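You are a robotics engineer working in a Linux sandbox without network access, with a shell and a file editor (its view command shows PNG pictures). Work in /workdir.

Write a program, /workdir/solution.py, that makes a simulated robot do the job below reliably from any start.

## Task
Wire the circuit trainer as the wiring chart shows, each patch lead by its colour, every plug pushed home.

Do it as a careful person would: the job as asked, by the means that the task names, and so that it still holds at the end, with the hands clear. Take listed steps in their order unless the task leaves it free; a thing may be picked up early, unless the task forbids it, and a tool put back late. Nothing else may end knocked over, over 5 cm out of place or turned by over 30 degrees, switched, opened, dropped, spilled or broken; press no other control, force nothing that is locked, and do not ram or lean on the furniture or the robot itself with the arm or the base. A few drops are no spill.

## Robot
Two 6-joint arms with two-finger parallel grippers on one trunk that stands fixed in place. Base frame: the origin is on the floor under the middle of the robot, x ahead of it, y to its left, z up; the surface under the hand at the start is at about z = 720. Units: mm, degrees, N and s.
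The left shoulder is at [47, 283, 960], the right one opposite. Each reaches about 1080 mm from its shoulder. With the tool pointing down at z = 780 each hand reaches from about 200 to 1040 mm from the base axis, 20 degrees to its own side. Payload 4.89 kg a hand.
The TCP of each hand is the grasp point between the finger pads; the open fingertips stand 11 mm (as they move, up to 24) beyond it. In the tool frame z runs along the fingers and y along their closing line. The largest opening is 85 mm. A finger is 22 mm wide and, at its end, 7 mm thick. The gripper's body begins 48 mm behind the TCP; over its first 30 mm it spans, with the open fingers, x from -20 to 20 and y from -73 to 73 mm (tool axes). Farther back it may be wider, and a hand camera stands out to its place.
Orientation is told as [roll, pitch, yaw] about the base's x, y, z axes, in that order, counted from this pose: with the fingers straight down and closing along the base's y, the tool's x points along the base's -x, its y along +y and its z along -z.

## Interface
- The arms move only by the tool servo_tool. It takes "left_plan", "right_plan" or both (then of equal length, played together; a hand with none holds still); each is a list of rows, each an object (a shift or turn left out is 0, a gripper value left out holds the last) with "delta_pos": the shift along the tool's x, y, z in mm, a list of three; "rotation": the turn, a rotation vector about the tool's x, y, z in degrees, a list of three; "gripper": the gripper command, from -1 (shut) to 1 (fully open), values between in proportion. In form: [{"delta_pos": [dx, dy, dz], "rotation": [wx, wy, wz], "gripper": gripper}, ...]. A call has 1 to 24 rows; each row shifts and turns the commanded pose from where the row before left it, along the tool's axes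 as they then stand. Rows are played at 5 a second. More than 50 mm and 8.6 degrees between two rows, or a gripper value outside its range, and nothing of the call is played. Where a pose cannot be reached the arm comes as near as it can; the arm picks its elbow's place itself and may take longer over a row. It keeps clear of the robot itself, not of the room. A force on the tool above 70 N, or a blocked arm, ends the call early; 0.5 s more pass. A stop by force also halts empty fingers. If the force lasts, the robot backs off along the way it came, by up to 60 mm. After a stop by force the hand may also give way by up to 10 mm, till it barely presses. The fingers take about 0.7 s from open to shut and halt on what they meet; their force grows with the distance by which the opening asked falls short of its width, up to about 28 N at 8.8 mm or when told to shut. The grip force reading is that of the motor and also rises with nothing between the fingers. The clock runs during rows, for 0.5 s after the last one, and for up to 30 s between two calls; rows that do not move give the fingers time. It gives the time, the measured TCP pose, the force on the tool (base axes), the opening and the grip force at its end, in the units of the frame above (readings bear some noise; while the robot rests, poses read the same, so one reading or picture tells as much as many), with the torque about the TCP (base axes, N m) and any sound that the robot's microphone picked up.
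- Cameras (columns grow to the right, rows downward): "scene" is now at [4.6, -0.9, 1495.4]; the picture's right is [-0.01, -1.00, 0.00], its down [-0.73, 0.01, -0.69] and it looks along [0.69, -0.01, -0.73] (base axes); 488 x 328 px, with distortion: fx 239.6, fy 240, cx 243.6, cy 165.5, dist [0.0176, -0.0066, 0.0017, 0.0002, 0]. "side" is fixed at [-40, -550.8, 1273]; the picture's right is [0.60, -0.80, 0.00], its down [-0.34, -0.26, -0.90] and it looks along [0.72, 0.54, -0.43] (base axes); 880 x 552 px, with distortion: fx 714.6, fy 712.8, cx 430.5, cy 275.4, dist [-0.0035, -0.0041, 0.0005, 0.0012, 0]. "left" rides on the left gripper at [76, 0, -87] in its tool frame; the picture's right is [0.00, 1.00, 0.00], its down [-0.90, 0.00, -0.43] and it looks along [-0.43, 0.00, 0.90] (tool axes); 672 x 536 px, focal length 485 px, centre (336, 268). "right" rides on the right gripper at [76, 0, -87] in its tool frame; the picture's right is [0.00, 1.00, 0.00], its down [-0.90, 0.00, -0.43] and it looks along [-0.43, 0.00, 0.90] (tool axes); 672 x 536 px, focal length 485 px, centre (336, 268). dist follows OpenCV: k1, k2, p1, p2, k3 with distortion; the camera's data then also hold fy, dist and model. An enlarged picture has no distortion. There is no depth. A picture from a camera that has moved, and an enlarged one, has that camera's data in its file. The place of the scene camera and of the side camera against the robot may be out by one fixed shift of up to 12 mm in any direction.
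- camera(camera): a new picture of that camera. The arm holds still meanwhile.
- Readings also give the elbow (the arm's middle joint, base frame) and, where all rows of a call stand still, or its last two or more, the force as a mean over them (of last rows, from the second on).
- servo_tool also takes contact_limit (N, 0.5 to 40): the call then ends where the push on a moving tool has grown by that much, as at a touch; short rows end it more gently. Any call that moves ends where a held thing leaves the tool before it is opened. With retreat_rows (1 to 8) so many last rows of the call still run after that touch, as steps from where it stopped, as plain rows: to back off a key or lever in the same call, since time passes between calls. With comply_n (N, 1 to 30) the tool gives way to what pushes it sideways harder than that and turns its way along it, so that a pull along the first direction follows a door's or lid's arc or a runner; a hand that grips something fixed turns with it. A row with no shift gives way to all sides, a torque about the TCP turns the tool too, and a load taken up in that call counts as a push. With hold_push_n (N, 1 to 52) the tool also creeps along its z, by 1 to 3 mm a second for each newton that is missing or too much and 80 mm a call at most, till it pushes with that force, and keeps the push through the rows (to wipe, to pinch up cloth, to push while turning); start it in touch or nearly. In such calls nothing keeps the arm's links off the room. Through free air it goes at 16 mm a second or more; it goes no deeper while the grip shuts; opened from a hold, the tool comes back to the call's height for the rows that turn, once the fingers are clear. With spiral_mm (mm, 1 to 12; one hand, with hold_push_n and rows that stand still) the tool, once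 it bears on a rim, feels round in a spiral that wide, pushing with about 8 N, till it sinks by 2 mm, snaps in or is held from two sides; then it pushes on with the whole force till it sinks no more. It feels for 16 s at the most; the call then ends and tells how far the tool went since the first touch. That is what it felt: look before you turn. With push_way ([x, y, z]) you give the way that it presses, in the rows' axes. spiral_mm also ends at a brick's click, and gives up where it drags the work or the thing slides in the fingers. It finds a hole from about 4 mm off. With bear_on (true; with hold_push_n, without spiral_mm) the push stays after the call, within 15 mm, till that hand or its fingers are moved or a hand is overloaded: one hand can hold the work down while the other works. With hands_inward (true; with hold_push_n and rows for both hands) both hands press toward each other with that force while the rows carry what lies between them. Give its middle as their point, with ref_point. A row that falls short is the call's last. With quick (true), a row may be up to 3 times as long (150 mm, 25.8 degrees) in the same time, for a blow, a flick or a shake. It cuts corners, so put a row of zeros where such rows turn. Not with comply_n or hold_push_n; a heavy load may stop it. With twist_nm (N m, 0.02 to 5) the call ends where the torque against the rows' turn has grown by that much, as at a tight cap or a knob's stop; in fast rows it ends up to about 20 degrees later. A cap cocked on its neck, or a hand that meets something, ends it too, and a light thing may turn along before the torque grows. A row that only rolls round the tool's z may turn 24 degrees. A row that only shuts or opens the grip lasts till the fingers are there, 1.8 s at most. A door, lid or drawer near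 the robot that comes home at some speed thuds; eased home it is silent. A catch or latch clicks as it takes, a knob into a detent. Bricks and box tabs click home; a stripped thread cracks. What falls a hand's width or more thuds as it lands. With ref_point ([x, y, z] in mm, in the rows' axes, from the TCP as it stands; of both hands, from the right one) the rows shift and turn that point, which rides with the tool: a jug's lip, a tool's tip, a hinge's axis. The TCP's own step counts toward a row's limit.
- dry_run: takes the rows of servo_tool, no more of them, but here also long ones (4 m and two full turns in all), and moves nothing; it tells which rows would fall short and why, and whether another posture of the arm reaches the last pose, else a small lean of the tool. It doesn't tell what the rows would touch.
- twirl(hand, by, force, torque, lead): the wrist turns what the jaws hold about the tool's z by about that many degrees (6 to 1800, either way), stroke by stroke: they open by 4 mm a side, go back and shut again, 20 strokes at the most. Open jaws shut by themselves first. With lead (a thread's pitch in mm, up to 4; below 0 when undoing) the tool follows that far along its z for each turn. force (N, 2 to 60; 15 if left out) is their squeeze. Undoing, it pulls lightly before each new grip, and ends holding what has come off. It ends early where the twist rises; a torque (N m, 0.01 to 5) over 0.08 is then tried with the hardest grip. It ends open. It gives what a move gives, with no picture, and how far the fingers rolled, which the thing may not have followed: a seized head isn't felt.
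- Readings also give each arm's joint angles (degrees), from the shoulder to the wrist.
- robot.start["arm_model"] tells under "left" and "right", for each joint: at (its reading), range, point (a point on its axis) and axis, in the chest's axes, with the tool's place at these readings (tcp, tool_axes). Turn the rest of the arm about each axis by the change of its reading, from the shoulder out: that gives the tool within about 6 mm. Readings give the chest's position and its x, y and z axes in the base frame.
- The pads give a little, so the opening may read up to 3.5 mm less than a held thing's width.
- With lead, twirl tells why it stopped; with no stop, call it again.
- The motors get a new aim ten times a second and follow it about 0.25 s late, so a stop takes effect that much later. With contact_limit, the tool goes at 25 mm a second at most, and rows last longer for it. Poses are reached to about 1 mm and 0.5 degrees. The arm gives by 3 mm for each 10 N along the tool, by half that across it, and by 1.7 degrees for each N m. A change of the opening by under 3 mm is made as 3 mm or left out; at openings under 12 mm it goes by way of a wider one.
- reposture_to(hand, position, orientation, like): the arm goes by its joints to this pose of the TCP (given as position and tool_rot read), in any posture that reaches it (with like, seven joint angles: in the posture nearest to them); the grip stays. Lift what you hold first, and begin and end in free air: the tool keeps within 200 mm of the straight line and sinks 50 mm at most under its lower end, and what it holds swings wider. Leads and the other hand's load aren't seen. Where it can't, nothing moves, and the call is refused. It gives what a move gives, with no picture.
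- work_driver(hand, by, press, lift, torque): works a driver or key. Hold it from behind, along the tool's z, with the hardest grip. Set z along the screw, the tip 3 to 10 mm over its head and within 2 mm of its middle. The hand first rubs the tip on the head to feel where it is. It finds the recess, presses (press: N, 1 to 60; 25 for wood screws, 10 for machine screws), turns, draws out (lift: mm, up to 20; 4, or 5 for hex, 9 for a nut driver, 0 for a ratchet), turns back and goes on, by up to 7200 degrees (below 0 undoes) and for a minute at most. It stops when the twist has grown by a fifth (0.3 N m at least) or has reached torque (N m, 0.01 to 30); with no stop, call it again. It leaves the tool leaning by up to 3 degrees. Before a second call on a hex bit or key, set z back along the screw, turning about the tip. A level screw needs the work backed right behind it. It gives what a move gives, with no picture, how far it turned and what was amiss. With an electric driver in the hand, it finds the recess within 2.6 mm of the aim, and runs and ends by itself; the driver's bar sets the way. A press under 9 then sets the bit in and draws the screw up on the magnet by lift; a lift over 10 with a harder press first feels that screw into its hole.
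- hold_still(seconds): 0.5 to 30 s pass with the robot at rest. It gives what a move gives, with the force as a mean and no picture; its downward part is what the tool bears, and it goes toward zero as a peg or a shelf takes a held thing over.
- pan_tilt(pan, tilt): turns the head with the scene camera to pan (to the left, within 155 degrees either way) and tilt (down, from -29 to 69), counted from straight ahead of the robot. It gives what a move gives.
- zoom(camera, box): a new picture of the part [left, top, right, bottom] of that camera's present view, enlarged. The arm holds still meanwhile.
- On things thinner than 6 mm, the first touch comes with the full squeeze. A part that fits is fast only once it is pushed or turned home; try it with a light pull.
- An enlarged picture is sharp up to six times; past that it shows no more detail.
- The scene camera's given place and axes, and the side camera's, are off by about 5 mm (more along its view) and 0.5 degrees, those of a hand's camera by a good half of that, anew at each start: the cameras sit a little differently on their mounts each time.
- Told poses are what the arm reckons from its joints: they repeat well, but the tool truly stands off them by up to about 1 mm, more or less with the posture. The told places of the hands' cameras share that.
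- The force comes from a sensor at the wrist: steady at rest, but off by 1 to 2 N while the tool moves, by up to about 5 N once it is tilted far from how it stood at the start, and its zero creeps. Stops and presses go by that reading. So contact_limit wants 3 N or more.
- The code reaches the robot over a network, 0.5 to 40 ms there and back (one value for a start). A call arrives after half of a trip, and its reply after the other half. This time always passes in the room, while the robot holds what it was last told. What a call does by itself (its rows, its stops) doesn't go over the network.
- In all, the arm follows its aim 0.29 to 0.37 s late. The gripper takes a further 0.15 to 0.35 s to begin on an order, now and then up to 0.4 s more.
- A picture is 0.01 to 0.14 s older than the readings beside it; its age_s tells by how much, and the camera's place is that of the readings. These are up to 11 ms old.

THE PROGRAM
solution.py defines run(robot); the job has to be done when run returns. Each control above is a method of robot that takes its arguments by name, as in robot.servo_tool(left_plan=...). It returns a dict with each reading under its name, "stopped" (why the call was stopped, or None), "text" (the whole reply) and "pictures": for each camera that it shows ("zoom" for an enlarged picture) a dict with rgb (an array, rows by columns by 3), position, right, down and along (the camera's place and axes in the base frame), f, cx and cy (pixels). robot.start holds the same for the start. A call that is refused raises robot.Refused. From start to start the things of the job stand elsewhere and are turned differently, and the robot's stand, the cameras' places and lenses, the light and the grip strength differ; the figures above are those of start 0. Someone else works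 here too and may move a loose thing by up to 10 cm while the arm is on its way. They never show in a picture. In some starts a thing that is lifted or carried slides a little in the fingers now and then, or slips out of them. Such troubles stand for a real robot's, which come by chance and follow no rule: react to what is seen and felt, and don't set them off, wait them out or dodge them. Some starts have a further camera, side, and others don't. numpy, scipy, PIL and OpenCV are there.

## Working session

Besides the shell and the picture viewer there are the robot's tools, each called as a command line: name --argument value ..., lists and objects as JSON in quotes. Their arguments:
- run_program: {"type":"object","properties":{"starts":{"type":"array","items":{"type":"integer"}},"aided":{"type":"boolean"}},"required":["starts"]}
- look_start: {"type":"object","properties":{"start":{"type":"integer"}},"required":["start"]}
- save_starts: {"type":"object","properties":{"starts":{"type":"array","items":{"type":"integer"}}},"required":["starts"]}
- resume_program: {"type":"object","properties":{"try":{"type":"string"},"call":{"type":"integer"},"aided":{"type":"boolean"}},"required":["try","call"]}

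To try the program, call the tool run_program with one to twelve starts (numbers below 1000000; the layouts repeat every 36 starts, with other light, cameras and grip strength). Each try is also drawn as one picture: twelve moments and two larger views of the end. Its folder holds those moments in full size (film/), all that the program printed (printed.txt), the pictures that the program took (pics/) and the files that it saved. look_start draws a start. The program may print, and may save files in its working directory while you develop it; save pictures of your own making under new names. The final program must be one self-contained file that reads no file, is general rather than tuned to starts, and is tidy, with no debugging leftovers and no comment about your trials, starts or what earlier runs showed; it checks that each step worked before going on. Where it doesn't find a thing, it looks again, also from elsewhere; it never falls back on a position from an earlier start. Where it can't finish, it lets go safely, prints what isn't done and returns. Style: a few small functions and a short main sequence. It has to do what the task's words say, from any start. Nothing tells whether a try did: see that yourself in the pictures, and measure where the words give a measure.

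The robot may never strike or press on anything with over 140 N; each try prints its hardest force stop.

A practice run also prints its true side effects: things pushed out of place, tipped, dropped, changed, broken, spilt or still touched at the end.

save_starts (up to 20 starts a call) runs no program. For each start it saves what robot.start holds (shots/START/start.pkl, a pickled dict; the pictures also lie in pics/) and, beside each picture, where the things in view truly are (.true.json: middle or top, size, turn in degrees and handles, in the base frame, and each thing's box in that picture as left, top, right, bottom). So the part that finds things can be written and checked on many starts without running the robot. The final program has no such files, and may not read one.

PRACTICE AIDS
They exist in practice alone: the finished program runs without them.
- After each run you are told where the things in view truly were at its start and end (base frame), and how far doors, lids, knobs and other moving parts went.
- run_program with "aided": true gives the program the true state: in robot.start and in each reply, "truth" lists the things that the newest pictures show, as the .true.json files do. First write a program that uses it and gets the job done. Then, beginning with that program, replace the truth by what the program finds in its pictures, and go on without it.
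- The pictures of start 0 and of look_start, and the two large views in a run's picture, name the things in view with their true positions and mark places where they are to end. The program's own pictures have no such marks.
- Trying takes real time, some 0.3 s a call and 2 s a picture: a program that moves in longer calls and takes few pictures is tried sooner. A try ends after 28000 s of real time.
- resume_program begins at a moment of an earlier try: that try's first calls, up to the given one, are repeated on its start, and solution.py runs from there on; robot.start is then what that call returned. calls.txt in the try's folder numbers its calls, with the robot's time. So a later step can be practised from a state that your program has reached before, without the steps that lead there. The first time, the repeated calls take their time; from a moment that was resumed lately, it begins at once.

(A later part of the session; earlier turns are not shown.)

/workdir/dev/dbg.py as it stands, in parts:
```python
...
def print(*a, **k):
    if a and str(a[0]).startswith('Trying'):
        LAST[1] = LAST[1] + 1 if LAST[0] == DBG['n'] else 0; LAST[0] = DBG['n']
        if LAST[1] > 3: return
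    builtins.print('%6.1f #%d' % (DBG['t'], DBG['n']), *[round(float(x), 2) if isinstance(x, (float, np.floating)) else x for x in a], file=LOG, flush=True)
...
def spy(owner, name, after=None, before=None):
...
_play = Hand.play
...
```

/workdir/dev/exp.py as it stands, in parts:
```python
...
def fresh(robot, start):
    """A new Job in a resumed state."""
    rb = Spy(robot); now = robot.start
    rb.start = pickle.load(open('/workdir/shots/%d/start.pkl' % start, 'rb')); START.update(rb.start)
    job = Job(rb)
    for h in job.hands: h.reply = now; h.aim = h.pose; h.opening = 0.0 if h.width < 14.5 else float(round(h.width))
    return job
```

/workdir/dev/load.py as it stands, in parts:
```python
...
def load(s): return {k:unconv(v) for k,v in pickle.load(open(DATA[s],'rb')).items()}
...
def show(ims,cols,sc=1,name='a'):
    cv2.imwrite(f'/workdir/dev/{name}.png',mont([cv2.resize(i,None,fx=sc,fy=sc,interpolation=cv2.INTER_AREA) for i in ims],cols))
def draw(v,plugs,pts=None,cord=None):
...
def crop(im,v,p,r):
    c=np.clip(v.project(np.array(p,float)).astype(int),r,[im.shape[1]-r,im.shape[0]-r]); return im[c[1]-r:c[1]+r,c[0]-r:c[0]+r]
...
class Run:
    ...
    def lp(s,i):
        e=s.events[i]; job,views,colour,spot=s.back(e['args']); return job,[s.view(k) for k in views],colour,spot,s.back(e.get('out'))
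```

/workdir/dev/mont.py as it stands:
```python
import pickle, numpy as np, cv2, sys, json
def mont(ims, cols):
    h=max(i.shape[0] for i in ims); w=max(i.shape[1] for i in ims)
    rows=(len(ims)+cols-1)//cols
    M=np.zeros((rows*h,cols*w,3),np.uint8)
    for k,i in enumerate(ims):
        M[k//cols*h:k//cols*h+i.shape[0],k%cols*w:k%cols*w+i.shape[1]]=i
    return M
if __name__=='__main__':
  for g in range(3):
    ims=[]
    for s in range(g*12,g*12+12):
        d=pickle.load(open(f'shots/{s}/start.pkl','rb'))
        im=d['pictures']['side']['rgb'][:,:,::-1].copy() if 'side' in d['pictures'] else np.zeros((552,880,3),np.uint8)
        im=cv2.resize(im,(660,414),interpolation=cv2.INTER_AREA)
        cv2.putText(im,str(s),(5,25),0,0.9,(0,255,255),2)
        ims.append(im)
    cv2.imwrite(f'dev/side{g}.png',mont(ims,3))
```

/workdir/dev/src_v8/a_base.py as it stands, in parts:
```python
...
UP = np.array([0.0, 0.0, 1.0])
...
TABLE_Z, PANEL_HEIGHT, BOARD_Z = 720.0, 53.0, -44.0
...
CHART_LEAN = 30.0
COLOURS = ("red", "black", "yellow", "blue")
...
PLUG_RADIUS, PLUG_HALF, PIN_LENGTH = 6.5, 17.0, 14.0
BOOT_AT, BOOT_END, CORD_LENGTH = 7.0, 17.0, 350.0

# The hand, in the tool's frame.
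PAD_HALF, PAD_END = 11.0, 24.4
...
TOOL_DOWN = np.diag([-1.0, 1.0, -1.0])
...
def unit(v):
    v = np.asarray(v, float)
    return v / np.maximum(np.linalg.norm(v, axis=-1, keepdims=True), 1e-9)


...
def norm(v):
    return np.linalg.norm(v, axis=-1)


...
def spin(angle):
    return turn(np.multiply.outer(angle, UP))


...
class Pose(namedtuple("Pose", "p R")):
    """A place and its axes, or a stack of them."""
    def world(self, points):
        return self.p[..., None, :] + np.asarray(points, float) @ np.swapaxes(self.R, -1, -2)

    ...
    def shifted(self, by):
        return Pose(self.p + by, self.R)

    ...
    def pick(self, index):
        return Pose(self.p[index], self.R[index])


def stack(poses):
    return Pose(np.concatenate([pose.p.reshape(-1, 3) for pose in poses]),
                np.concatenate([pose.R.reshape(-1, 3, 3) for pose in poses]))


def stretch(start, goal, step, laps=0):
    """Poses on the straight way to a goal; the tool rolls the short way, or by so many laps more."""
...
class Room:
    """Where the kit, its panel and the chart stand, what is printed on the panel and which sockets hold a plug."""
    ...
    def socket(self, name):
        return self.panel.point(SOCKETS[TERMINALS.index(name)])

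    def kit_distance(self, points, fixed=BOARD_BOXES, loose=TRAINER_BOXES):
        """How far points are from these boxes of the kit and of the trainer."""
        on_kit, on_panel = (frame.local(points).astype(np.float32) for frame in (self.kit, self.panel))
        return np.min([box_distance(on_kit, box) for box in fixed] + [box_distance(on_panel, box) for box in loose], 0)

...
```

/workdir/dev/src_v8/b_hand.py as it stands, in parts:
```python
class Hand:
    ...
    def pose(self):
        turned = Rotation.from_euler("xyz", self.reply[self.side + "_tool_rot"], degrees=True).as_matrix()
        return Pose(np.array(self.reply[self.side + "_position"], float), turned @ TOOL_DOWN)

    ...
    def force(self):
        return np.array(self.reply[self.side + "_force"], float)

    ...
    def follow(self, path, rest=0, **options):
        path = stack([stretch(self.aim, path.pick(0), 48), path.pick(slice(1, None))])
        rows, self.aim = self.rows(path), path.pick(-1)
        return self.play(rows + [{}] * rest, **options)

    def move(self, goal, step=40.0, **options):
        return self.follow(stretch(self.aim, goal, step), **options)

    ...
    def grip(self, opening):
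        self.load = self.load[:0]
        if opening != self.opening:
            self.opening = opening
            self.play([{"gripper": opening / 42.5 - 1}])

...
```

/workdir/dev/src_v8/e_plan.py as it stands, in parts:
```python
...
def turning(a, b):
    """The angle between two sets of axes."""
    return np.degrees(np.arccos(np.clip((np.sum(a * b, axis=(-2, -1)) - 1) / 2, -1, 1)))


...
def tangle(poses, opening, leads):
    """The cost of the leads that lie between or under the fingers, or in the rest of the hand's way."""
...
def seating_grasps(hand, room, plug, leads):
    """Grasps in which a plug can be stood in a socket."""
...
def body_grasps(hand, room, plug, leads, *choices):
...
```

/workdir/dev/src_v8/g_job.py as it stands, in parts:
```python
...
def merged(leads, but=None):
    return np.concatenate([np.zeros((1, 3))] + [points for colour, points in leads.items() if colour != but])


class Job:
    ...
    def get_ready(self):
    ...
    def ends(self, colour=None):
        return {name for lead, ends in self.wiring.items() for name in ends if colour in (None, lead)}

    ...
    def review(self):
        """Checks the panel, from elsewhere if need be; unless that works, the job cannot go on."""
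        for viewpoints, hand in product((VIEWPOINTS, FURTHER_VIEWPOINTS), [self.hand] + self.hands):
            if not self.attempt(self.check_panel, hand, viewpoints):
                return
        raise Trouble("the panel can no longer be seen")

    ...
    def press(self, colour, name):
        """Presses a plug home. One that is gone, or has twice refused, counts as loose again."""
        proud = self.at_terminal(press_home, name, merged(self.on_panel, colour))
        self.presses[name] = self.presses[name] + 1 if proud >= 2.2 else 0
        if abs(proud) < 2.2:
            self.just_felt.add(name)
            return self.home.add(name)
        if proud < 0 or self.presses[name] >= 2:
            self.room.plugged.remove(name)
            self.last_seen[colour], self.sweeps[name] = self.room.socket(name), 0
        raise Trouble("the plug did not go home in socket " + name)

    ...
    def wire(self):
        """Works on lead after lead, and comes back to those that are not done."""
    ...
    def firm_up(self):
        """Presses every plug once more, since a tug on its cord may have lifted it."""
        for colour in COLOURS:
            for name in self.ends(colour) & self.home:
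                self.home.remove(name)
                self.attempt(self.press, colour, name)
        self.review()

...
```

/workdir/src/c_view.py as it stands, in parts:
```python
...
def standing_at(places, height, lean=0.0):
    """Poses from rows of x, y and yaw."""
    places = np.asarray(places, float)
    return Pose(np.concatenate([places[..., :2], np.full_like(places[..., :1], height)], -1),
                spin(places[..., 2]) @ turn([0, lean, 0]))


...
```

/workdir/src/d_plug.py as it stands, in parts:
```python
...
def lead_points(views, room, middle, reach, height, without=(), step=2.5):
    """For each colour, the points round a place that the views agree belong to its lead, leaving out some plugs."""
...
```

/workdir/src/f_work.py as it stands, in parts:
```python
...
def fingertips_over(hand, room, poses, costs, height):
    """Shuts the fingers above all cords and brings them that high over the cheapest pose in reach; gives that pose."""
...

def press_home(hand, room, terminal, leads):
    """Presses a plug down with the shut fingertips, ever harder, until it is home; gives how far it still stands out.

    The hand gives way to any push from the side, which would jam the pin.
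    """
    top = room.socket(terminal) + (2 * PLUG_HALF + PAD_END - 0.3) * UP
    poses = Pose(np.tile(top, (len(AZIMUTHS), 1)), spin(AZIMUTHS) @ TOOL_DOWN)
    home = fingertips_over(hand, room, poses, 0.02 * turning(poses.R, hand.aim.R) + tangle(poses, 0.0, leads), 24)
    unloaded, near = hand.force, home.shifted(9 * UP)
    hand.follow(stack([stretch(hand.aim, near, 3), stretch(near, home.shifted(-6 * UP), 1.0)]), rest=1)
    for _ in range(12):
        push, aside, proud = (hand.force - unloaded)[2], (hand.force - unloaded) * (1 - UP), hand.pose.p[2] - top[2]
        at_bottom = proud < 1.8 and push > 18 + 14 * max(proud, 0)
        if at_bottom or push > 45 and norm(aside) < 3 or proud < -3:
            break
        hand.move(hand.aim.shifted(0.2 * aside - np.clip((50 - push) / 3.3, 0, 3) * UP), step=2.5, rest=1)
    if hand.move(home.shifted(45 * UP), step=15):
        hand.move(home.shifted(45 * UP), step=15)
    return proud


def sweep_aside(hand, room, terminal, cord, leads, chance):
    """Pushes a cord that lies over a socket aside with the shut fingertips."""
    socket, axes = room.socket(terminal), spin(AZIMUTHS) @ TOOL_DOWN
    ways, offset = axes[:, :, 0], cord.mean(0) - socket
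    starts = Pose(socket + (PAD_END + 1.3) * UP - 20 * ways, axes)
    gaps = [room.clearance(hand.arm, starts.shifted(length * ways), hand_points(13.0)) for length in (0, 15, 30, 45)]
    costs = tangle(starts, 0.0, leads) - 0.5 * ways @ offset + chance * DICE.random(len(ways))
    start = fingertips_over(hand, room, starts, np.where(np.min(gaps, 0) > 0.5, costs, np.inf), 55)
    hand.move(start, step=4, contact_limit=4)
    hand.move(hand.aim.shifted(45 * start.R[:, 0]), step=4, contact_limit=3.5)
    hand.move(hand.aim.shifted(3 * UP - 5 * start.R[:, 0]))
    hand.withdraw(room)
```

resume_program --try "047_start128" --call 886

```text
start 128: the program ran to its end; ended at 1435 s after 51 calls; force stops 0; side effects: wr black b is still touched; wr blue lead is still touched; picture: runs/050_start128/film.png
truly, at the start (base frame, mm): red patch lead middle [641.0, 331.0, 741.0]; red patch plug middle [673.0, 385.0, 757.0], turned -90.0 degrees; red patch plug middle [701.0, 324.0, 735.0], turned 5.0 degrees; black patch lead middle [656.0, 244.0, 740.0]; black patch plug middle [736.0, 303.0, 726.0], turned -6.0 degrees; black patch plug middle [757.0, 181.0, 726.0], turned -14.0 degrees; yellow patch lead middle [711.0, -127.0, 783.0]; yellow patch plug middle [737.0, -138.0, 726.0], turned -1.0 degrees; yellow patch plug middle [717.0, -189.0, 735.0], turned 25.0 degrees; blue patch lead middle [650.0, -261.0, 738.0]; blue patch plug middle [703.0, -222.0, 735.0], turned 2.0 degrees; blue patch plug middle [653.0, -314.0, 735.0], turned 90.0 degrees; circuit trainer middle [618.0, 50.0, 778.0], turned -90.0 degrees; trainer kit board middle [563.0, 50.0, 733.0], turned -90.0 degrees; wiring chart middle [881.0, 109.0, 853.0], turned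 -90.0 degrees
truly, at the end (base frame, mm): red patch lead middle [609.0, 165.0, 780.0]; red patch plug middle [600.0, 175.0, 783.0], turned -41.0 degrees; red patch plug middle [600.0, 105.0, 783.0], turned 169.0 degrees; black patch lead middle [593.0, 113.0, 785.0]; black patch plug middle [556.0, 105.0, 783.0], turned -95.0 degrees; black patch plug middle [600.0, -10.0, 783.0], turned 161.0 degrees; yellow patch lead middle [527.0, 18.0, 765.0]; yellow patch plug middle [600.0, -75.0, 783.0], turned 169.0 degrees; yellow patch plug middle [556.0, -10.0, 783.0], turned -95.0 degrees; blue patch lead middle [577.0, 3.0, 796.0]; blue patch plug middle [556.0, 175.0, 783.0], turned 4.0 degrees; blue patch plug middle [556.0, -75.0, 783.0], turned -66.0 degrees; circuit trainer middle [618.0, 50.0, 778.0], turned -90.0 degrees; trainer kit board middle [563.0, 50.0, 733.0], turned -90.0 degrees; wiring chart middle [881.0, 109.0, 853.0], turned -90.0 degrees
.0  
1407.0 [599.2, -9.8, 849.8] [-0.2, -0.5, -0.7] [0.06, -0.01, 0.02] 0.0  
1407.8 [599.4, -9.5, 847.0] [-0.1, -0.2, -0.2] [0.04, -0.01, 0.03] 0.0  
1408.6 [599.6, -9.6, 843.9] [-0.3, -0.2, -0.2] [0.02, -0.03, 0.03] 0.0  
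1409.4 [599.3, -9.6, 841.0] [0.1, 0.1, -0.2] [0.0, 0.01, 0.02] 0.0  
1410.2 [599.3, -9.5, 837.7] [-0.3, -0.2, -0.3] [0.02, -0.03, 0.02] 0.0  
1411.1 [599.4, -9.4, 837.0] [0.1, -0.4, -0.4] [0.06, 0.02, 0.02] 0.0  
1411.9 [599.4, -9.4, 837.0] [0.1, -0.3, -0.2] [0.04, 0.02, 0.02] 0.0  
1412.7 [599.5, -9.5, 835.8] [-0.2, -0.3, -0.2] [0.05, -0.02, 0.03] 0.0  
1413.5 [599.5, -9.5, 835.9] [-0.1, -0.4, -0.3] [0.05, -0.01, 0.02] 0.0  
1414.4 [599.4, -9.4, 835.1] [0.0, -0.3, 0.2] [0.03, 0.03, 0.04] 0.0  
1415.3 [599.4, -9.4, 834.8] [-0.4, -0.4, 1.6] [0.03, 0.0, 0.02] 0.0  
1416.1 [599.4, -9.5, 834.6] [-0.4, -0.4, 2.3] [0.01, 0.01, 0.03] 0.0  
1416.9 [599.3, -9.4, 834.5] [-0.5, -0.6, 4.0] [0.03, 0.03, 0.01] 0.0  
1417.7 [599.3, -9.4, 834.5] [-0.6, -0.7, 4.1] [0.05, 0.03, 0.02] 0.0  
1418.5 [599.4, -9.3, 834.2] [-0.8, -0.5, 6.0] [0.02, 0.02, 0.03] 0.0  
1419.4 [599.4, -9.3, 834.1] [-0.9, -1.0, 6.2] [0.03, 0.06, 0.02] 0.0  
1420.2 [599.3, -9.4, 833.6] [-1.3, -1.2, 6.6] [0.0, 0.06, 0.03] 0.0  
1421.0 [599.4, -9.4, 833.1] [-1.4, -1.2, 7.6] [0.02, 0.04, 0.02] 0.0  
1421.8 [599.3, -9.2, 833.6] [-1.3, -1.0, 7.1] [0.03, 0.0, 0.04] 0.0  
1422.7 [599.3, -9.1, 833.4] [-1.9, -0.7, 7.6] [0.02, -0.01, 0.01] 0.0  
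1423.5 [599.4, -8.9, 833.4] [-1.1, -0.7, 7.4] [-0.01, 0.09, 0.02] 0.0  
1424.3 [599.3, -9.3, 833.0] [-3.0, -0.3, 13.0] [0.01, 0.12, 0.02] 0.0  
1425.2 [599.2, -9.0, 833.3] [-2.9, -0.7, 12.7] [0.03, 0.1, 0.01] 0.0  
1426.0 [599.1, -9.1, 833.1] [-3.1, -0.1, 14.5] [0.02, 0.13, 0.02] 0.0  
1426.8 [599.1, -9.2, 833.1] [-3.3, -0.2, 15.1] [0.02, 0.12, 0.01] 0.0  
1427.7 [599.0, -9.2, 833.0] [-3.6, -0.1, 16.7] [0.01, 0.14, 0.01] 0.0  
1428.5 [599.0, -9.2, 833.0] [-3.8, -0.1, 16.9] [0.0, 0.13, 0.02] 0.0  
1429.3 [599.1, -8.6, 832.5] [-1.7, 0.5, 11.9] [-0.03, 0.02, 0.0] 0.0  
1430.1 [599.9, -8.5, 832.5] [-2.7, -0.1, 20.0] [0.05, 0.08, 0.0] 0.0  
1430.9 [600.0, -8.4, 832.6] [-2.0, -0.1, 20.6] [0.04, 0.08, 0.01] 0.0  
1431.8 [600.0, -8.4, 832.6] [-2.0, 0.1, 20.5] [0.04, 0.07, 0.01] 0.0  
1432.6 [600.2, -8.2, 832.3] [-3.4, -0.3, 26.4] [0.0, 0.12, 0.01] 0.0  
1433.4 [600.2, -8.2, 832.7] [-1.3, 0.1, 19.6] [0.06, 0.03, 0.0] 0.0  
1434.2 [600.6, -8.1, 832.5] [0.9, 0.6, 18.9] [0.06, 0.05, 0.02] 0.0  
1435.1 [601.1, -8.2, 832.3] [-1.3, 1.1, 23.6] [0.05, 0.1, 0.01] 0.0
```

```bash
cd /workdir && ls runs | tail -4 && ls runs/050_start128/pics | grep png | tr '\n' ' ' && python - <<'E'
import cv2,glob,numpy as np
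fs=sorted(glob.glob('/workdir/runs/050_start128/pics/*zoom.png'))[-15:]
ims=[cv2.resize(cv2.imread(f),(340,300)) for f in fs[:8]]
cv2.imwrite('/workdir/dev/c128.png',np.vstack([np.hstack(ims[:4]),np.hstack(ims[4:8])]))
ims=[cv2.resize(cv2.imread(f'/workdir/runs/047_start133/pics/{n}_zoom.png'),(600,600)) for n in (296,306)]
cv2.imwrite('/workdir/dev/c133.png',np.hstack(ims))
E
```

```text
047_start137
047_start138
048_start128
050_start128
1000_zoom.png 950_zoom.png 957_zoom.png 958_zoom.png 964_zoom.png 965_zoom.png 971_zoom.png 972_zoom.png 978_zoom.png 979_zoom.png 985_zoom.png 986_zoom.png 992_zoom.png 993_zoom.png 999_zoom.png 
```

View /workdir/dev/c128.png

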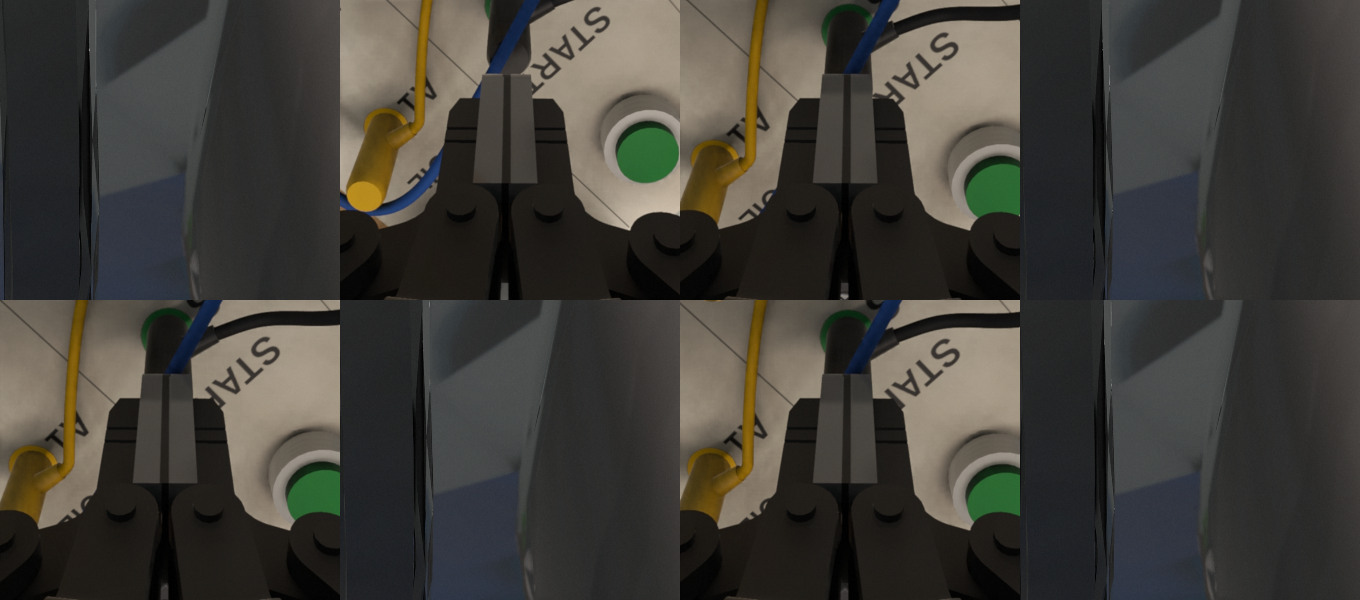

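View /workdir/dev/c133.png

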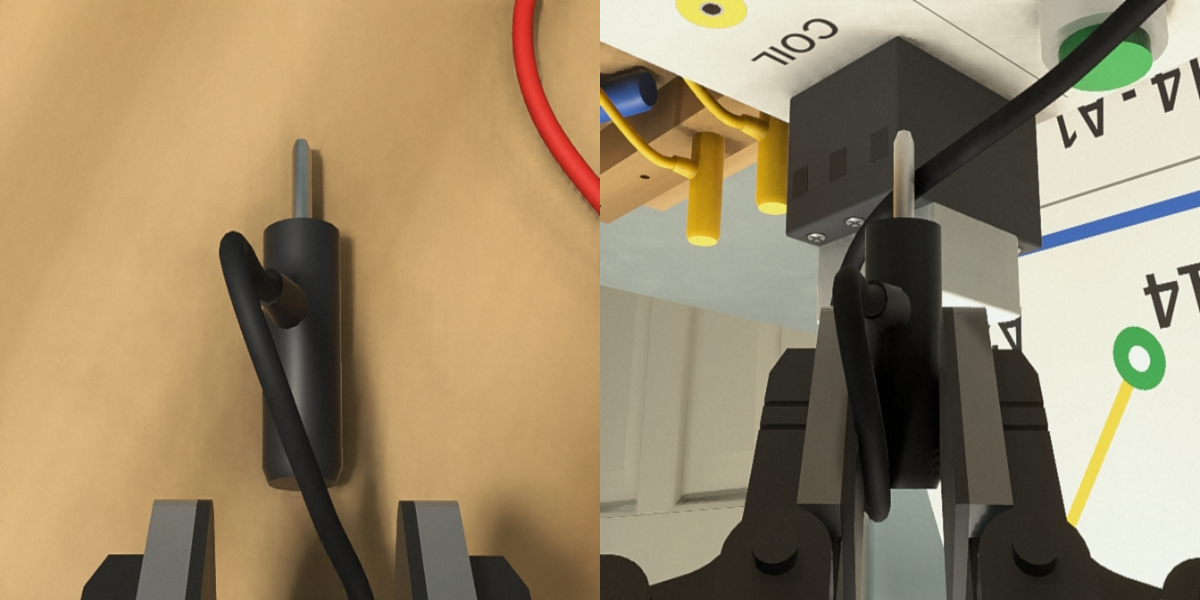

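```bash
cd /workdir && cp -r src dev/src_v8b && python - <<'E'
p='src/f_work.py'; s=open(p).read()
old=s[s.index('def press_home('):s.index('def sweep_aside(')]
new='''def feels_soft(hand, home):
    """Leans the shut fingertips lightly on a plug; tells whether a cord gives way between them."""
    near = home.shifted(min(hand.aim.p[2] - home.p[2], 13) * UP)
    hand.follow(stack([stretch(hand.aim, near, 3), stretch(near, home.shifted(-4 * UP), 1.0)]), contact_limit=4)
    touch = hand.pose.p[2]
    hand.move(hand.aim.shifted(-5 * UP), step=1.0, rest=1)
    return home.p[2] + 0.6 < hand.pose.p[2] < touch - 0.6


def wipe_top(hand, room, way):
    """Wipes a cord off the plug that the fingertips lean on, from the side that has more room."""
    end = hand.aim.shifted((hand.pose.p[2] - hand.aim.p[2] - 0.7) * UP)
    starts = stack([end.shifted(30 * way), end.shifted(-30 * way)])
    start = starts.pick(np.argmax(room.kit_distance(starts.world(hand.probes)).min(1)))
    corners = [end.shifted(8 * UP), start.shifted(8 * UP), start, end]
    hand.move(corners[0])
    if hand.follow(stack([stretch(a, b, 3) for a, b in zip(corners, corners[1:])]), contact_limit=3.5):
        hand.move(hand.aim.shifted(8 * UP))


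def press_home(hand, room, terminal, leads):
    """Presses a plug down with the shut fingertips, ever harder, until it is home; gives how far it still stands out.

    The hand gives way to any push from the side, which would jam the pin.
    """
    top = room.socket(terminal) + (2 * PLUG_HALF + PAD_END - 0.3) * UP
    poses = Pose(np.tile(top, (len(AZIMUTHS), 1)), spin(AZIMUTHS) @ TOOL_DOWN)
    home = fingertips_over(hand, room, poses, 0.02 * turning(poses.R, hand.aim.R) + tangle(poses, 0.0, leads), 24)
    unloaded, ways = hand.force, list(unit([[1, 1, 0], [1, 0, 0], [0, 1, 0]]) @ home.R.T)
    while feels_soft(hand, home) and ways:
        wipe_top(hand, room, ways.pop())
    for _ in range(12):
        push, aside, proud = (hand.force - unloaded)[2], (hand.force - unloaded) * (1 - UP), hand.pose.p[2] - top[2]
        at_bottom = proud < HOME_PLAY and push > 18 + 14 * max(proud, 0)
        if at_bottom or push > 45 and norm(aside) < 3 or proud < -3:
            break
        hand.move(hand.aim.shifted(0.2 * aside - np.clip((50 - push) / 3.3, 0, 3) * UP), step=2.5, rest=1)
    if hand.move(home.shifted(45 * UP), step=15):
        hand.move(home.shifted(45 * UP), step=15)
    return proud


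'''
s=s.replace(old,new); open(p,'w').write(s)
p='src/a_base.py'; s=open(p).read()
s=s.replace("BOOT_AT, BOOT_END, CORD_LENGTH = 7.0, 17.0, 350.0\n","BOOT_AT, BOOT_END, CORD_LENGTH = 7.0, 17.0, 350.0\nHOME_PLAY = 0.9  # how far a plug that is home may seem to stand out\n"); open(p,'w').write(s)
p='src/g_job.py'; s=open(p).read()
s=s.replace("""        self.presses[name] = self.presses[name] + 1 if proud >= 2.2 else 0
        if abs(proud) < 2.2:
""","""        self.presses[name] = self.presses[name] + 1 if proud >= HOME_PLAY else 0
        if -2.2 < proud < HOME_PLAY:
""")
s=s.replace('''        """Presses every plug once more, since a tug on its cord may have lifted it."""
        for colour in COLOURS:
            for name in self.ends(colour) & self.home:
                self.home.remove(name)
''','''        """Presses every standing plug once more, since a tug on it or on its cord may have lifted it."""
        if any(self.presses.values()):
            self.presses.clear()
            self.review()
        for colour in COLOURS:
            for name in self.ends(colour) & self.room.plugged:
                self.home.discard(name)
''')
open(p,'w').write(s)
E
cat >> dev/dbg.py <<'E'
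_fs = feels_soft
def feels_soft(hand, home):
    H = []
    def pl(rows, **k):
        r = _play(hand, rows, **k); H.append('%.1f/%.0fN' % (hand.pose.p[2] - home.p[2], hand.force[2])); return r
    hand.play = pl
    try: r = _fs(hand, home)
    finally: del hand.play
    print('  SOFT' if r else '      firm', *H, 'off', (hand.pose.p - home.p)[:2].round(1))
    return r
_wt = wipe_top
def wipe_top(hand, room, way):
    z = hand.pose.p.copy(); _wt(hand, room, way); print('  WIPE', (way @ hand.aim.R).round(1), 'ends', (hand.pose.p - z).round(1))
spy(G, 'press_home', lambda e, r, hand, room, name, *a: print('    pressed', name, hand.side[0], '%.2f' % r))
E
cat > dev/x1.py <<'E'
def body(robot):
    job = fresh(robot, 128); hand = job.hand = job.hands[1]
    room = job.room = Room(standing_at([618, 50, 0], 773.0), standing_at([800, 109, 0], TABLE_Z, CHART_LEAN))
    hand.kit = room.kit
    room.plugged = {'L', '95', '96', '13', '14', 'A1', 'N', 'A2'}
    global wipe_top
    w = wipe_top
    def wipe_top(*a):
        w(*a); robot.zoom(camera="right", box=[216, 200, 456, 440])
    for name in ('13', '13', '14', '96', '95'):
        press_home(hand, room, name, np.zeros((1, 3)))
        robot.zoom(camera="right", box=[216, 150, 456, 390])
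    builtins.print(open('dbg.txt').read())
E
cat src/*.py dev/dbg.py dev/exp.py dev/x1.py > solution.py && python -m py_compile solution.py
```

```text
(no output)
```

resume_program --try "047_start128" --call 886

```text
start 128: the program ran to its end; ended at 1499 s after 56 calls; force stops 0; side effects: none; picture: runs/051_start128/film.png
truly, at the start (base frame, mm): red patch lead middle [641.0, 331.0, 741.0]; red patch plug middle [673.0, 385.0, 757.0], turned -90.0 degrees; red patch plug middle [701.0, 324.0, 735.0], turned 5.0 degrees; black patch lead middle [656.0, 244.0, 740.0]; black patch plug middle [736.0, 303.0, 726.0], turned -6.0 degrees; black patch plug middle [757.0, 181.0, 726.0], turned -14.0 degrees; yellow patch lead middle [711.0, -127.0, 783.0]; yellow patch plug middle [737.0, -138.0, 726.0], turned -1.0 degrees; yellow patch plug middle [717.0, -189.0, 735.0], turned 25.0 degrees; blue patch lead middle [650.0, -261.0, 738.0]; blue patch plug middle [703.0, -222.0, 735.0], turned 2.0 degrees; blue patch plug middle [653.0, -314.0, 735.0], turned 90.0 degrees; circuit trainer middle [618.0, 50.0, 778.0], turned -90.0 degrees; trainer kit board middle [563.0, 50.0, 733.0], turned -90.0 degrees; wiring chart middle [881.0, 109.0, 853.0], turned -90.0 degrees
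truly, at the end (base frame, mm): red patch lead middle [609.0, 166.0, 780.0]; red patch plug middle [601.0, 175.0, 783.0], turned -41.0 degrees; red patch plug middle [600.0, 105.0, 783.0], turned 169.0 degrees; black patch lead middle [593.0, 113.0, 785.0]; black patch plug middle [556.0, 105.0, 783.0], turned -95.0 degrees; black patch plug middle [600.0, -10.0, 783.0], turned 162.0 degrees; yellow patch lead middle [527.0, 18.0, 765.0]; yellow patch plug middle [600.0, -75.0, 783.0], turned 169.0 degrees; yellow patch plug middle [556.0, -10.0, 783.0], turned -95.0 degrees; blue patch lead middle [580.0, 3.0, 796.0]; blue patch plug middle [556.0, 175.0, 783.0], turned 5.0 degrees; blue patch plug middle [557.0, -75.0, 783.0], turned -65.0 degrees; circuit trainer middle [618.0, 50.0, 778.0], turned -90.0 degrees; trainer kit board middle [563.0, 50.0, 733.0], turned -90.0 degrees; wiring chart middle [881.0, 109.0, 853.0], turned -90.0 degrees
1415.6 #5   SOFT 3.8/0N 2.5/8N off [ 0.4 -0.1]
1422.6 #8   WIPE [-0.  1. -0.] ends [-0.5  0.  -1.6]
1425.9 #10       firm 0.6/-0N 0.5/10N off [0.1 0. ]
1427.1 #11       force [-2.8 -2.1 16.9] z 0.5 w 0.0
1428.3 #12       force [-3.5 -1.1 22.8] z 0.5 w 0.0
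1429.5 #13       force [-2.9 -1.6 28.8] z 0.4 w 0.0
1430.9 #14     pressed 13 r 0.40
1441.0 #19       firm 0.5/-0N 0.4/10N off [ 0.1 -0.3]
1442.2 #20       force [-2.  -2.6 16.5] z 0.4 w 0.0
1443.4 #21       force [-2.9 -1.3 22.5] z 0.4 w 0.0
1444.7 #22       force [-4.5 -2.1 28.9] z 0.3 w 0.0
1446.1 #23     pressed 13 r 0.30
1457.4 #28       firm 0.9/0N 0.8/11N off [0.4 0.4]
1458.6 #29       force [-0.9 -0.5 17. ] z 0.8 w 0.0
1459.8 #30       force [-2.2 -1.3 23.8] z 0.7 w 0.0
1461.0 #31       force [-1.8 -1.9 29.9] z 0.6 w 0.0
1462.4 #32     pressed 14 r 0.60
1476.8 #37       firm 0.7/0N 0.6/10N off [0.7 0.3]
1478.0 #38       force [-1.4 -0.7 15.9] z 0.5 w 0.0
1479.2 #39       force [-2.2 -1.6 22.1] z 0.5 w 0.0
1480.4 #40       force [-3.4 -2.5 28.2] z 0.4 w 0.0
1481.8 #41     pressed 96 r 0.40
1493.6 #46       firm 0.8/-0N 0.7/10N off [0.  0.2]
1494.8 #47       force [-0.6  0.  15.1] z 0.6 w 0.0
1496.0 #48       force [-1.9 -3.2 21.7] z 0.6 w 0.0
1497.2 #49       force [-2.7 -2.1 27.3] z 0.5 w 0.0
1498.6 #50     pressed 95 r 0.50
```

```bash
cd /workdir && sed -i 's/hand.pose.p\[2\] - hand.aim.p\[2\] - 0.7) \* UP/hand.pose.p[2] - hand.aim.p[2]) * UP/' src/f_work.py && cat > dev/x1.py <<'E'
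def body(robot):
    job = fresh(robot, 133); hand = job.hand
    hand.move(hand.aim.shifted(80 * UP)); hand.grip(85.0)
    job.get_ready()
    job.inner_first = lambda: ['black']
    job.wire()
    builtins.print(''.join(l[:130] + '\n' for l in open('dbg.txt').read().splitlines() if 'drift' not in l and 'stand' not in l and 'look' not in l)[-2500:])
E
cat src/*.py dev/dbg.py dev/exp.py dev/x1.py > solution.py && python -m py_compile solution.py
```

```text
(no output)
```

resume_program --try "047_start133" --call 277

```text
start 133: the program ran to its end; ended at 1470 s after 696 calls; force stops 0; side effects: none; picture: runs/052_start133/film.png
truly, at the start (base frame, mm): red patch lead middle [584.0, 285.0, 735.0]; red patch plug middle [689.0, 337.0, 729.0], turned 35.0 degrees; red patch plug middle [673.0, 240.0, 757.0], turned -90.0 degrees; black patch lead middle [671.0, 179.0, 741.0]; black patch plug middle [761.0, 161.0, 727.0], turned 87.0 degrees; black patch plug middle [673.0, 145.0, 757.0], turned -90.0 degrees; yellow patch lead middle [574.0, -267.0, 737.0]; yellow patch plug middle [673.0, -245.0, 757.0], turned -90.0 degrees; yellow patch plug middle [673.0, -290.0, 757.0], turned -90.0 degrees; blue patch lead middle [596.0, -387.0, 735.0]; blue patch plug middle [640.0, -318.0, 735.0], turned -21.0 degrees; blue patch plug middle [683.0, -442.0, 726.0], turned -123.0 degrees; circuit trainer middle [618.0, -50.0, 778.0], turned -90.0 degrees
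truly, at the end (base frame, mm): red patch lead middle [584.0, 285.0, 735.0]; red patch plug middle [689.0, 337.0, 729.0], turned 36.0 degrees; red patch plug middle [673.0, 240.0, 757.0], turned -90.0 degrees; black patch lead middle [596.0, -31.0, 784.0]; black patch plug middle [600.0, -110.0, 783.0], turned -129.0 degrees; black patch plug middle [556.0, 5.0, 783.0], turned -118.0 degrees; yellow patch lead middle [574.0, -267.0, 737.0]; yellow patch plug middle [673.0, -245.0, 757.0], turned -90.0 degrees; yellow patch plug middle [673.0, -290.0, 757.0], turned -90.0 degrees; blue patch lead middle [596.0, -387.0, 735.0]; blue patch plug middle [640.0, -318.0, 736.0], turned -21.0 degrees; blue patch plug middle [683.0, -442.0, 727.0], turned -123.0 degrees; circuit trainer middle [618.0, -50.0, 778.0], turned -90.0 degrees; trainer kit board middle [563.0, -50.0, 733.0], turned -90.0 degrees; wiring chart middle [852.0, -97.0, 853.0], turned -93.0 degrees
126 black v91+7 @-48,220 -48,220,-38 pin -7,-7,-0 s0.72 
1122.6 #481 e128 PLAN l black -48,220,-38 -> None slack 10 cost 29.3/3.8 tilt 23
1134.4 #486       force [-0.3 -1.1  0.6] z -63.8 w 2.3
1148.8 #492   laid at -66,228,-4 tilt 23
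1170.4 #508 e130 blue v98+4 @-58,252 
1170.4 #508 e131 yellow v98+4 @-58,252 
1170.4 #508 e132 black v98+4 @-58,252 
1180.0 #520 e134 blue v102+4 @-120,260 
1180.0 #520 e135 yellow v102+4 @-120,260 
1180.0 #520 e136 black v102+4 @-120,260 -69,234,-38 pin -10,-3,-0 s0.63 
1180.0 #521 e138 PLAN l black -69,234,-38 -> None slack 55 cost 33.0/5.0 tilt 23
1191.5 #526       force [ 0.7 -1.   0.1] z -70.8 w 2.3
1206.6 #531   laid at -140,204,-12 tilt 22
1228.1 #547 e140 blue v106+4 @-113,249 
1228.1 #547 e141 yellow v106+4 @-113,249 
1228.1 #547 e142 black v106+4 @-113,249 -126,239,-38 pin -6,-8,0 s0.54 
1237.4 #557 e144 black v106+7 @-126,239 -126,239,-37 pin -6,-8,0 s0.62 
1237.4 #558 e146 PLAN l black -126,239,-37 -> None slack 31 cost 35.2/4.7 tilt 37
1250.9 #563       force [ 1.4 -1.2 -0.3] z -65.9 w 2.3
1264.9 #568   laid at -147,201,0 tilt 24
1288.0 #584 e148 PANEL v113 home 96    
1299.1 #596 e157 blue v117+4 @-150,211 
1299.1 #596 e158 yellow v117+4 @-150,211 
1299.1 #596 e159 black v117+4 @-150,211 -154,210,-37 pin -7,-7,0 s0.44 
1308.2 #606 e161 black v117+7 @-154,210 -154,210,-37 pin -7,-7,0 s0.60 
1308.2 #607 e163 PLAN l black -154,210,-37 -> None slack 52 cost 38.1/5.1 tilt 32
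1321.3 #612       force [-0.1  0.7 -1.1] z -70.6 w 2.3
1344.7 #622   laid at -140,268,-11 tilt 33
1366.7 #638 e165 blue v124+4 @-132,258 
1366.7 #638 e166 yellow v124+4 @-132,258 
1366.7 #638 e167 black v124+4 @-132,258 19,164,-32 pin -10,-0,0 s0.45 
1375.8 #647 e169 black v124+7 @19,164 -124,235,-37 pin 3,9,-0 s0.64 
1375.8 #648 e171 PLAN l black -124,235,-37 -> 13 lean 45 cost 20.1/6.6 tilt 43
1389.5 #654       force [-0.2  1.2 -0.9] z -74.0 w 12.8
1422.0 #665   set in 13 pecks 1 at 0.0 0.5 depth 7.5 boot -8,6,0
1429.0 #669       force [-0.4 -2.2  1.1] z 56.8 w 0.0
1438.5 #673   SOFT 6.3/0N 5.5/9N off [ 1.3 -0.7]
1444.6 #675   WIPE [-0.  1.  0.] ends [-1.   0.2 -0.1]
1448.0 #677       firm 5.3/0N 5.0/9N off [-0.  -0.6]
1449.3 #678       force [-1.3  0.  12.4] z 3.7 w 0.0
1450.6 #679       heard : snap
1450.6 #679       force [-1.2 -0.2 13.5] z 1.0 w 0.0
1451.8 #680       force [-3.9 -0.3 17.4] z -0.4 w 0.0
1453.1 #681       force [-2.2  0.5 22. ] z -0.5 w 0.0
1454.6 #682     pressed 13 l -0.50
1470.2 #696 e177 PANEL v133 home 13 96   cov 95:2
```

```bash
cd /workdir; grep -v "drift\|look\| blue v\| yellow v\| red v" runs/052_start133/dbg.txt | cut -c1-150 | head -120
```

```text
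 467.7 #58       stand L fill 0.27 s0.38 [-1.4  0.6  0.7]
 467.7 #58       stand 13 fill 0.99 s0.74 [0.4 0.3 0.9]
 467.7 #58       stand 96 fill 0.98 s0.75 [ 0.2  0.4 -2.7]
 467.7 #58       stand N fill 0.20 s0.50 [ 0.2  1.5 -3.4]
 467.7 #58 e0 PANEL v14 home  PROUD 96PROUD 13  
 472.3 #59       force [-0.1  0.6  0.1] z 195.4 w 0.0
 489.7 #63       firm -0.5/0N -0.6/12N off [ 0.1 -0.2]
 490.9 #64       force [-4.  -0.6 17.7] z -0.6 w 0.0
 492.2 #65       force [-3.6 -1.4 24.1] z -0.6 w 0.0
 493.7 #66     pressed 96 r -0.58
 507.1 #71   SOFT 8.6/2N 7.5/9N off [ 0.6 -0. ]
 513.3 #73   WIPE [-0.  1.  0.] ends [-0.6  0.2  0.1]
 516.9 #75       firm 5.4/1N 4.8/10N off [1.  0.5]
 518.2 #76       force [-1.1  0.4 13.8] z 4.0 w 0.0
 519.4 #77       force [-1.1 -0.1 17.9] z 2.4 w 0.0
 520.7 #78       force [-2.6  0.  23.1] z 1.4 w 0.0
 522.0 #79       force [-2.3 -0.4 28.4] z 1.3 w 0.0
 523.2 #80       force [-3.3  0.3 34.8] z 1.1 w 0.0
 524.5 #81       force [-3.3 -0.9 41.3] z 1.1 w 0.0
 525.8 #82       force [-4.4 -1.1 47.9] z 0.9 w 0.0
 526.8 #83       force [-3.5 -1.2 48. ] z 0.9 w 0.0
 527.9 #84       force [-4.4 -0.9 50.4] z 0.9 w 0.0
 529.0 #85       heard : snap
 529.0 #85       force [-1.9 -0.6 49.9] z 0.9 w 0.0
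 530.6 #86     pressed 13 r 0.92
 530.6 #86 Trying again: the plug did not go home in socket 13
 545.8 #101       stand L fill 0.27 s0.41 [-1.3  0.6 -1.3]
 545.8 #101       stand 13 fill 0.89 s0.73 [-0.8  0.6  3.9]
 545.8 #101       stand 96 fill 0.99 s0.76 [ 0.5  0.3 -2.7]
 545.8 #101 e11 PANEL v18 home 96  PROUD 13  
 549.4 #102       force [0.1 0.7 0.4] z 195.4 w 0.0
 569.6 #106       firm 2.0/1N 1.6/12N off [0.4 0.1]
 570.9 #107       force [-0.6 -0.2 17.9] z 1.6 w 0.0
 572.2 #108       force [-1.5  0.5 24.6] z 1.5 w 0.0
 573.5 #109       force [-1.5  0.2 30.9] z 1.4 w 0.0
 574.7 #110       force [-2.6 -0.3 37.7] z 1.3 w 0.0
 576.0 #111       force [-3.3  0.4 41.8] z 1.2 w 0.0
 577.2 #112       force [-3.7  0.2 48.4] z 1.0 w 0.0
 578.3 #113       force [-3.9  0.3 50.7] z 1.0 w 0.0
 579.4 #114       force [-1.6  0.3 50.8] z 0.9 w 0.0
 581.1 #115     pressed 13 r 0.92
 581.1 #115 Trying again: the plug did not go home in socket 13
 596.4 #130       stand L fill 0.22 s0.42 [-1.3  0.8 -1.5]
 596.4 #130       stand 13 fill 0.87 s0.73 [-0.7  0.9  3.8]
 596.4 #130       stand 96 fill 0.99 s0.78 [ 0.4  0.4 -2.6]
 596.4 #130 e21 PANEL v22 home 96    
 606.8 #142 e33 black v26+4 @-18,-60 -19,-59,21 pin -0,-0,-10 s0.57 
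 616.6 #152 e35 black v26+7 @-19,-59 -19,-60,21 pin -0,-0,-10 s0.51 
 616.6 #153 e37 PLAN r black -19,-60,21 -> None lean -59 cost 10.0/2.0 tilt 57
 631.2 #159       force [ 0.8 -0.9  1.6] z -23.4 w 12.8
 632.0 #160       force [  0.6  -1.7 -10.1] z -22.3 w 12.8
 632.9 #161       force [ -1.1  -3.4 -10.9] z -20.6 w 12.8
 634.6 #163   heard : pop
 664.6 #174   laid at -114,257,-15 tilt 52
 684.2 #191 e43 black v34+4 @-116,266 -93,217,-32 pin 9,-3,-4 s0.70 
 684.2 #192 e45 PLAN l black -93,217,-32 -> None slack 25 cost 16.7/6.2 tilt 9
 700.4 #198       force [ 0.3 -1.1  0. ] z -69.7 w 0.0
 701.7 #199 Trying again: the fingers did not close on the plug
 724.2 #214       stand L fill 0.27 s0.44 [-0.7  0.7 -1. ]
 724.2 #214       stand 96 fill 1.00 s0.71 [ 0.2  0.4 -2.4]
 724.2 #214       stand N fill 0.26 s0.50 [ 0.5  0.9 -1.2]
 724.2 #214 e46 PANEL v38 home 96    
 735.0 #226 e57 black v42+4 @-93,217 -87,212,-32 pin 8,-5,-4 s0.67 
 735.0 #227 e59 PLAN l black -87,212,-32 -> None slack 21 cost 16.5/6.0 tilt 30
 747.5 #232       force [ 1.5 -1.9  0.6] z -70.3 w 2.3
 764.4 #239   laid at -97,229,-13 tilt 39
 786.7 #255 e63 black v46+4 @-122,253 
 796.8 #267 e67 black v50+4 @-120,260 -88,230,-31 pin 9,3,-4 s0.64 
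 796.8 #268 e69 PLAN l black -88,230,-31 -> None lean 44 cost 18.9/5.9 tilt 41
 813.3 #275       force [-1.   0.6 -1.3] z -68.8 w 12.8
 829.2 #281   laid at -134,251,-14 tilt 49
 853.0 #297 e74 black v55+4 @-138,247 -124,238,-31 pin 7,6,-4 s0.53 
 863.5 #307 e76 black v55+7 @-124,238 -124,238,-31 pin 7,6,-4 s0.65 
 863.5 #308 e78 PLAN l black -124,238,-31 -> None slack 79 cost 22.6/7.1 tilt 27
 877.5 #313       force [-0.6  0.7 -1.2] z -52.9 w 2.9
 892.3 #318   laid at -150,185,7 tilt 27
 914.1 #334       stand L fill 0.25 s0.44 [-0.9  0.5 -0.8]
 914.1 #334       stand 96 fill 1.00 s0.71 [ 0.1  0.4 -2.7]
 914.1 #334       stand N fill 0.21 s0.44 [ 0.3  1.5 -3.5]
 914.1 #334 e80 PANEL v62 home 96    
 925.0 #346 e91 black v66+4 @-145,194 -107,199,-27 pin 7,4,-6 s0.51 
 935.4 #356 e93 black v66+7 @-107,199 -107,199,-28 pin 7,4,-6 s0.63 
 935.4 #357 e95 PLAN l black -107,199,-28 -> None slack 42 cost 23.6/5.6 tilt 20
 947.7 #362       force [ 0.7 -0.6 -0.5] z -65.9 w 2.3
 963.3 #368   laid at -78,214,-7 tilt 22
 984.5 #384 e99 black v73+4 @-80,240 -71,206,-37 pin -8,-5,1 s0.34 
 994.1 #394 e101 black v73+7 @-71,206 -71,206,-36 pin -9,-5,-1 s0.44 
 994.1 #395 e103 PLAN l black -71,206,-36 -> None slack 25 cost 26.0/5.5 tilt 6
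1007.6 #400       force [-0.5 -0.2  0.2] z -67.6 w 2.3
1022.0 #405   laid at -41,227,-4 tilt 8
1043.9 #421 e107 black v80+4 @-48,246 -49,217,-38 pin -7,-7,0 s0.57 
1053.0 #431 e109 black v80+7 @-49,217 -49,216,-38 pin -7,-7,-0 s0.71 
1053.0 #432 e111 PLAN l black -49,216,-38 -> None slack 10 cost 26.8/3.8 tilt 23
1066.3 #437       force [-0.6 -1.2  1.3] z -63.4 w 2.3
1079.4 #442   laid at -38,230,-4 tilt 23
1102.6 #458       stand L fill 0.25 s0.44 [-1.   0.3 -0.8]
1102.6 #458       stand 96 fill 1.00 s0.75 [-0.1  0.1 -2.7]
1102.6 #458 e113 PANEL v87 home 96    
1113.5 #470 e124 black v91+4 @-49,253 -48,220,-38 pin -7,-7,-0 s0.57 
1122.6 #480 e126 black v91+7 @-48,220 -48,220,-38 pin -7,-7,-0 s0.72 
1122.6 #481 e128 PLAN l black -48,220,-38 -> None slack 10 cost 29.3/3.8 tilt 23
1134.4 #486       force [-0.3 -1.1  0.6] z -63.8 w 2.3
1148.8 #492   laid at -66,228,-4 tilt 23
1170.4 #508 e132 black v98+4 @-58,252 
1180.0 #520 e136 black v102+4 @-120,260 -69,234,-38 pin -10,-3,-0 s0.63 
1180.0 #521 e138 PLAN l black -69,234,-38 -> None slack 55 cost 33.0/5.0 tilt 23
1191.5 #526       force [ 0.7 -1.   0.1] z -70.8 w 2.3
1206.6 #531   laid at -140,204,-12 tilt 22
1228.1 #547 e142 black v106+4 @-113,249 -126,239,-38 pin -6,-8,0 s0.54 
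1237.4 #557 e144 black v106+7 @-126,239 -126,239,-37 pin -6,-8,0 s0.62 
1237.4 #558 e146 PLAN l black -126,239,-37 -> None slack 31 cost 35.2/4.7 tilt 37
1250.9 #563       force [ 1.4 -1.2 -0.3] z -65.9 w 2.3
1264.9 #568   laid at -147,201,0 tilt 24
1288.0 #584       stand L fill 0.26 s0.41 [-1.1  0.3 -0.7]
1288.0 #584       stand 96 fill 1.00 s0.76 [ 0.1  0.3 -2.4]
1288.0 #584 e148 PANEL v113 home 96    
1299.1 #596 e159 black v117+4 @-150,211 -154,210,-37 pin -7,-7,0 s0.44 
1308.2 #606 e161 black v117+7 @-154,210 -154,210,-37 pin -7,-7,0 s0.60 
1308.2 #607 e163 PLAN l black -154,210,-37 -> None slack 52 cost 38.1/5.1 tilt 32
1321.3 #612       force [-0.1  0.7 -1.1] z -70.6 w 2.3
```

```bash
cd /workdir && cat > dev/t_n.py <<'E'
exec(open('/workdir/dev/load.py').read())
R=Run('052_start133'); ims=[]
for i in (43,67,109,126,136,144,161,169):
    job,views,colour,spot,out=R.lp(i); p=out[0]; room=job.room
    v=views[0]; ims.append(cv2.resize(crop(draw(v,[p]),v,p.centre,90),(360,360)))
    pts=lead_points(views,room,p.centre,120,110,[p]); leads=merged(pts)
    line='e%d pin %s boot %s'%(i,(p.pin@room.kit.R).round(1),(p.boot@room.kit.R).round(1))
    for h in job.hands:
        g=seating_grasps(h,room,p,leads); line+=' | %s seat %d %s'%(h.side,len(g),'%.1f'%g[0].cost if g else '')
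    g=body_grasps(job.hand,room,p,leads,(0, 30, 45, 60, 75, 90, -30, -60, -75)); line+=' body %d %s'%(len(g),'%.1f'%min(x.cost for x in g) if g else '')
    print(line)
show(ims,4,1,'n133')
E
python dev/t_n.py
```

```text
e43 pin [ 0.9 -0.3 -0.4] boot [-0.4 -0.9 -0.1] | left seat 20 11.9 | right seat 20 11.9 body 1563 11.5
e67 pin [ 0.9  0.3 -0.4] boot [ 0.1 -0.9 -0.3] | left seat 20 5.8 | right seat 20 5.6 body 1632 5.1
e109 pin [-0.7 -0.7 -0. ] boot [ 0.5 -0.5  0.7] | left seat 4 21.2 | right seat 0  body 146 17.7
e126 pin [-0.7 -0.7 -0. ] boot [ 0.5 -0.5  0.7] | left seat 4 21.4 | right seat 0  body 146 18.0
e136 pin [-1.  -0.3 -0. ] boot [ 0.3 -1.  -0. ] | left seat 4 12.2 | right seat 3 13.5 body 254 7.9
e144 pin [-0.6 -0.8  0. ] boot [ 0.8 -0.6 -0.3] | left seat 5 13.3 | right seat 1 15.1 body 352 11.7
e161 pin [-0.7 -0.7  0. ] boot [-0.2  0.2  1. ] | left seat 5 17.1 | right seat 1 18.4 body 195 16.0
e169 pin [ 0.3  0.9 -0. ] boot [-0.7  0.3  0.6] | left seat 4 6.6 | right seat 4 6.6 body 146 4.4
```

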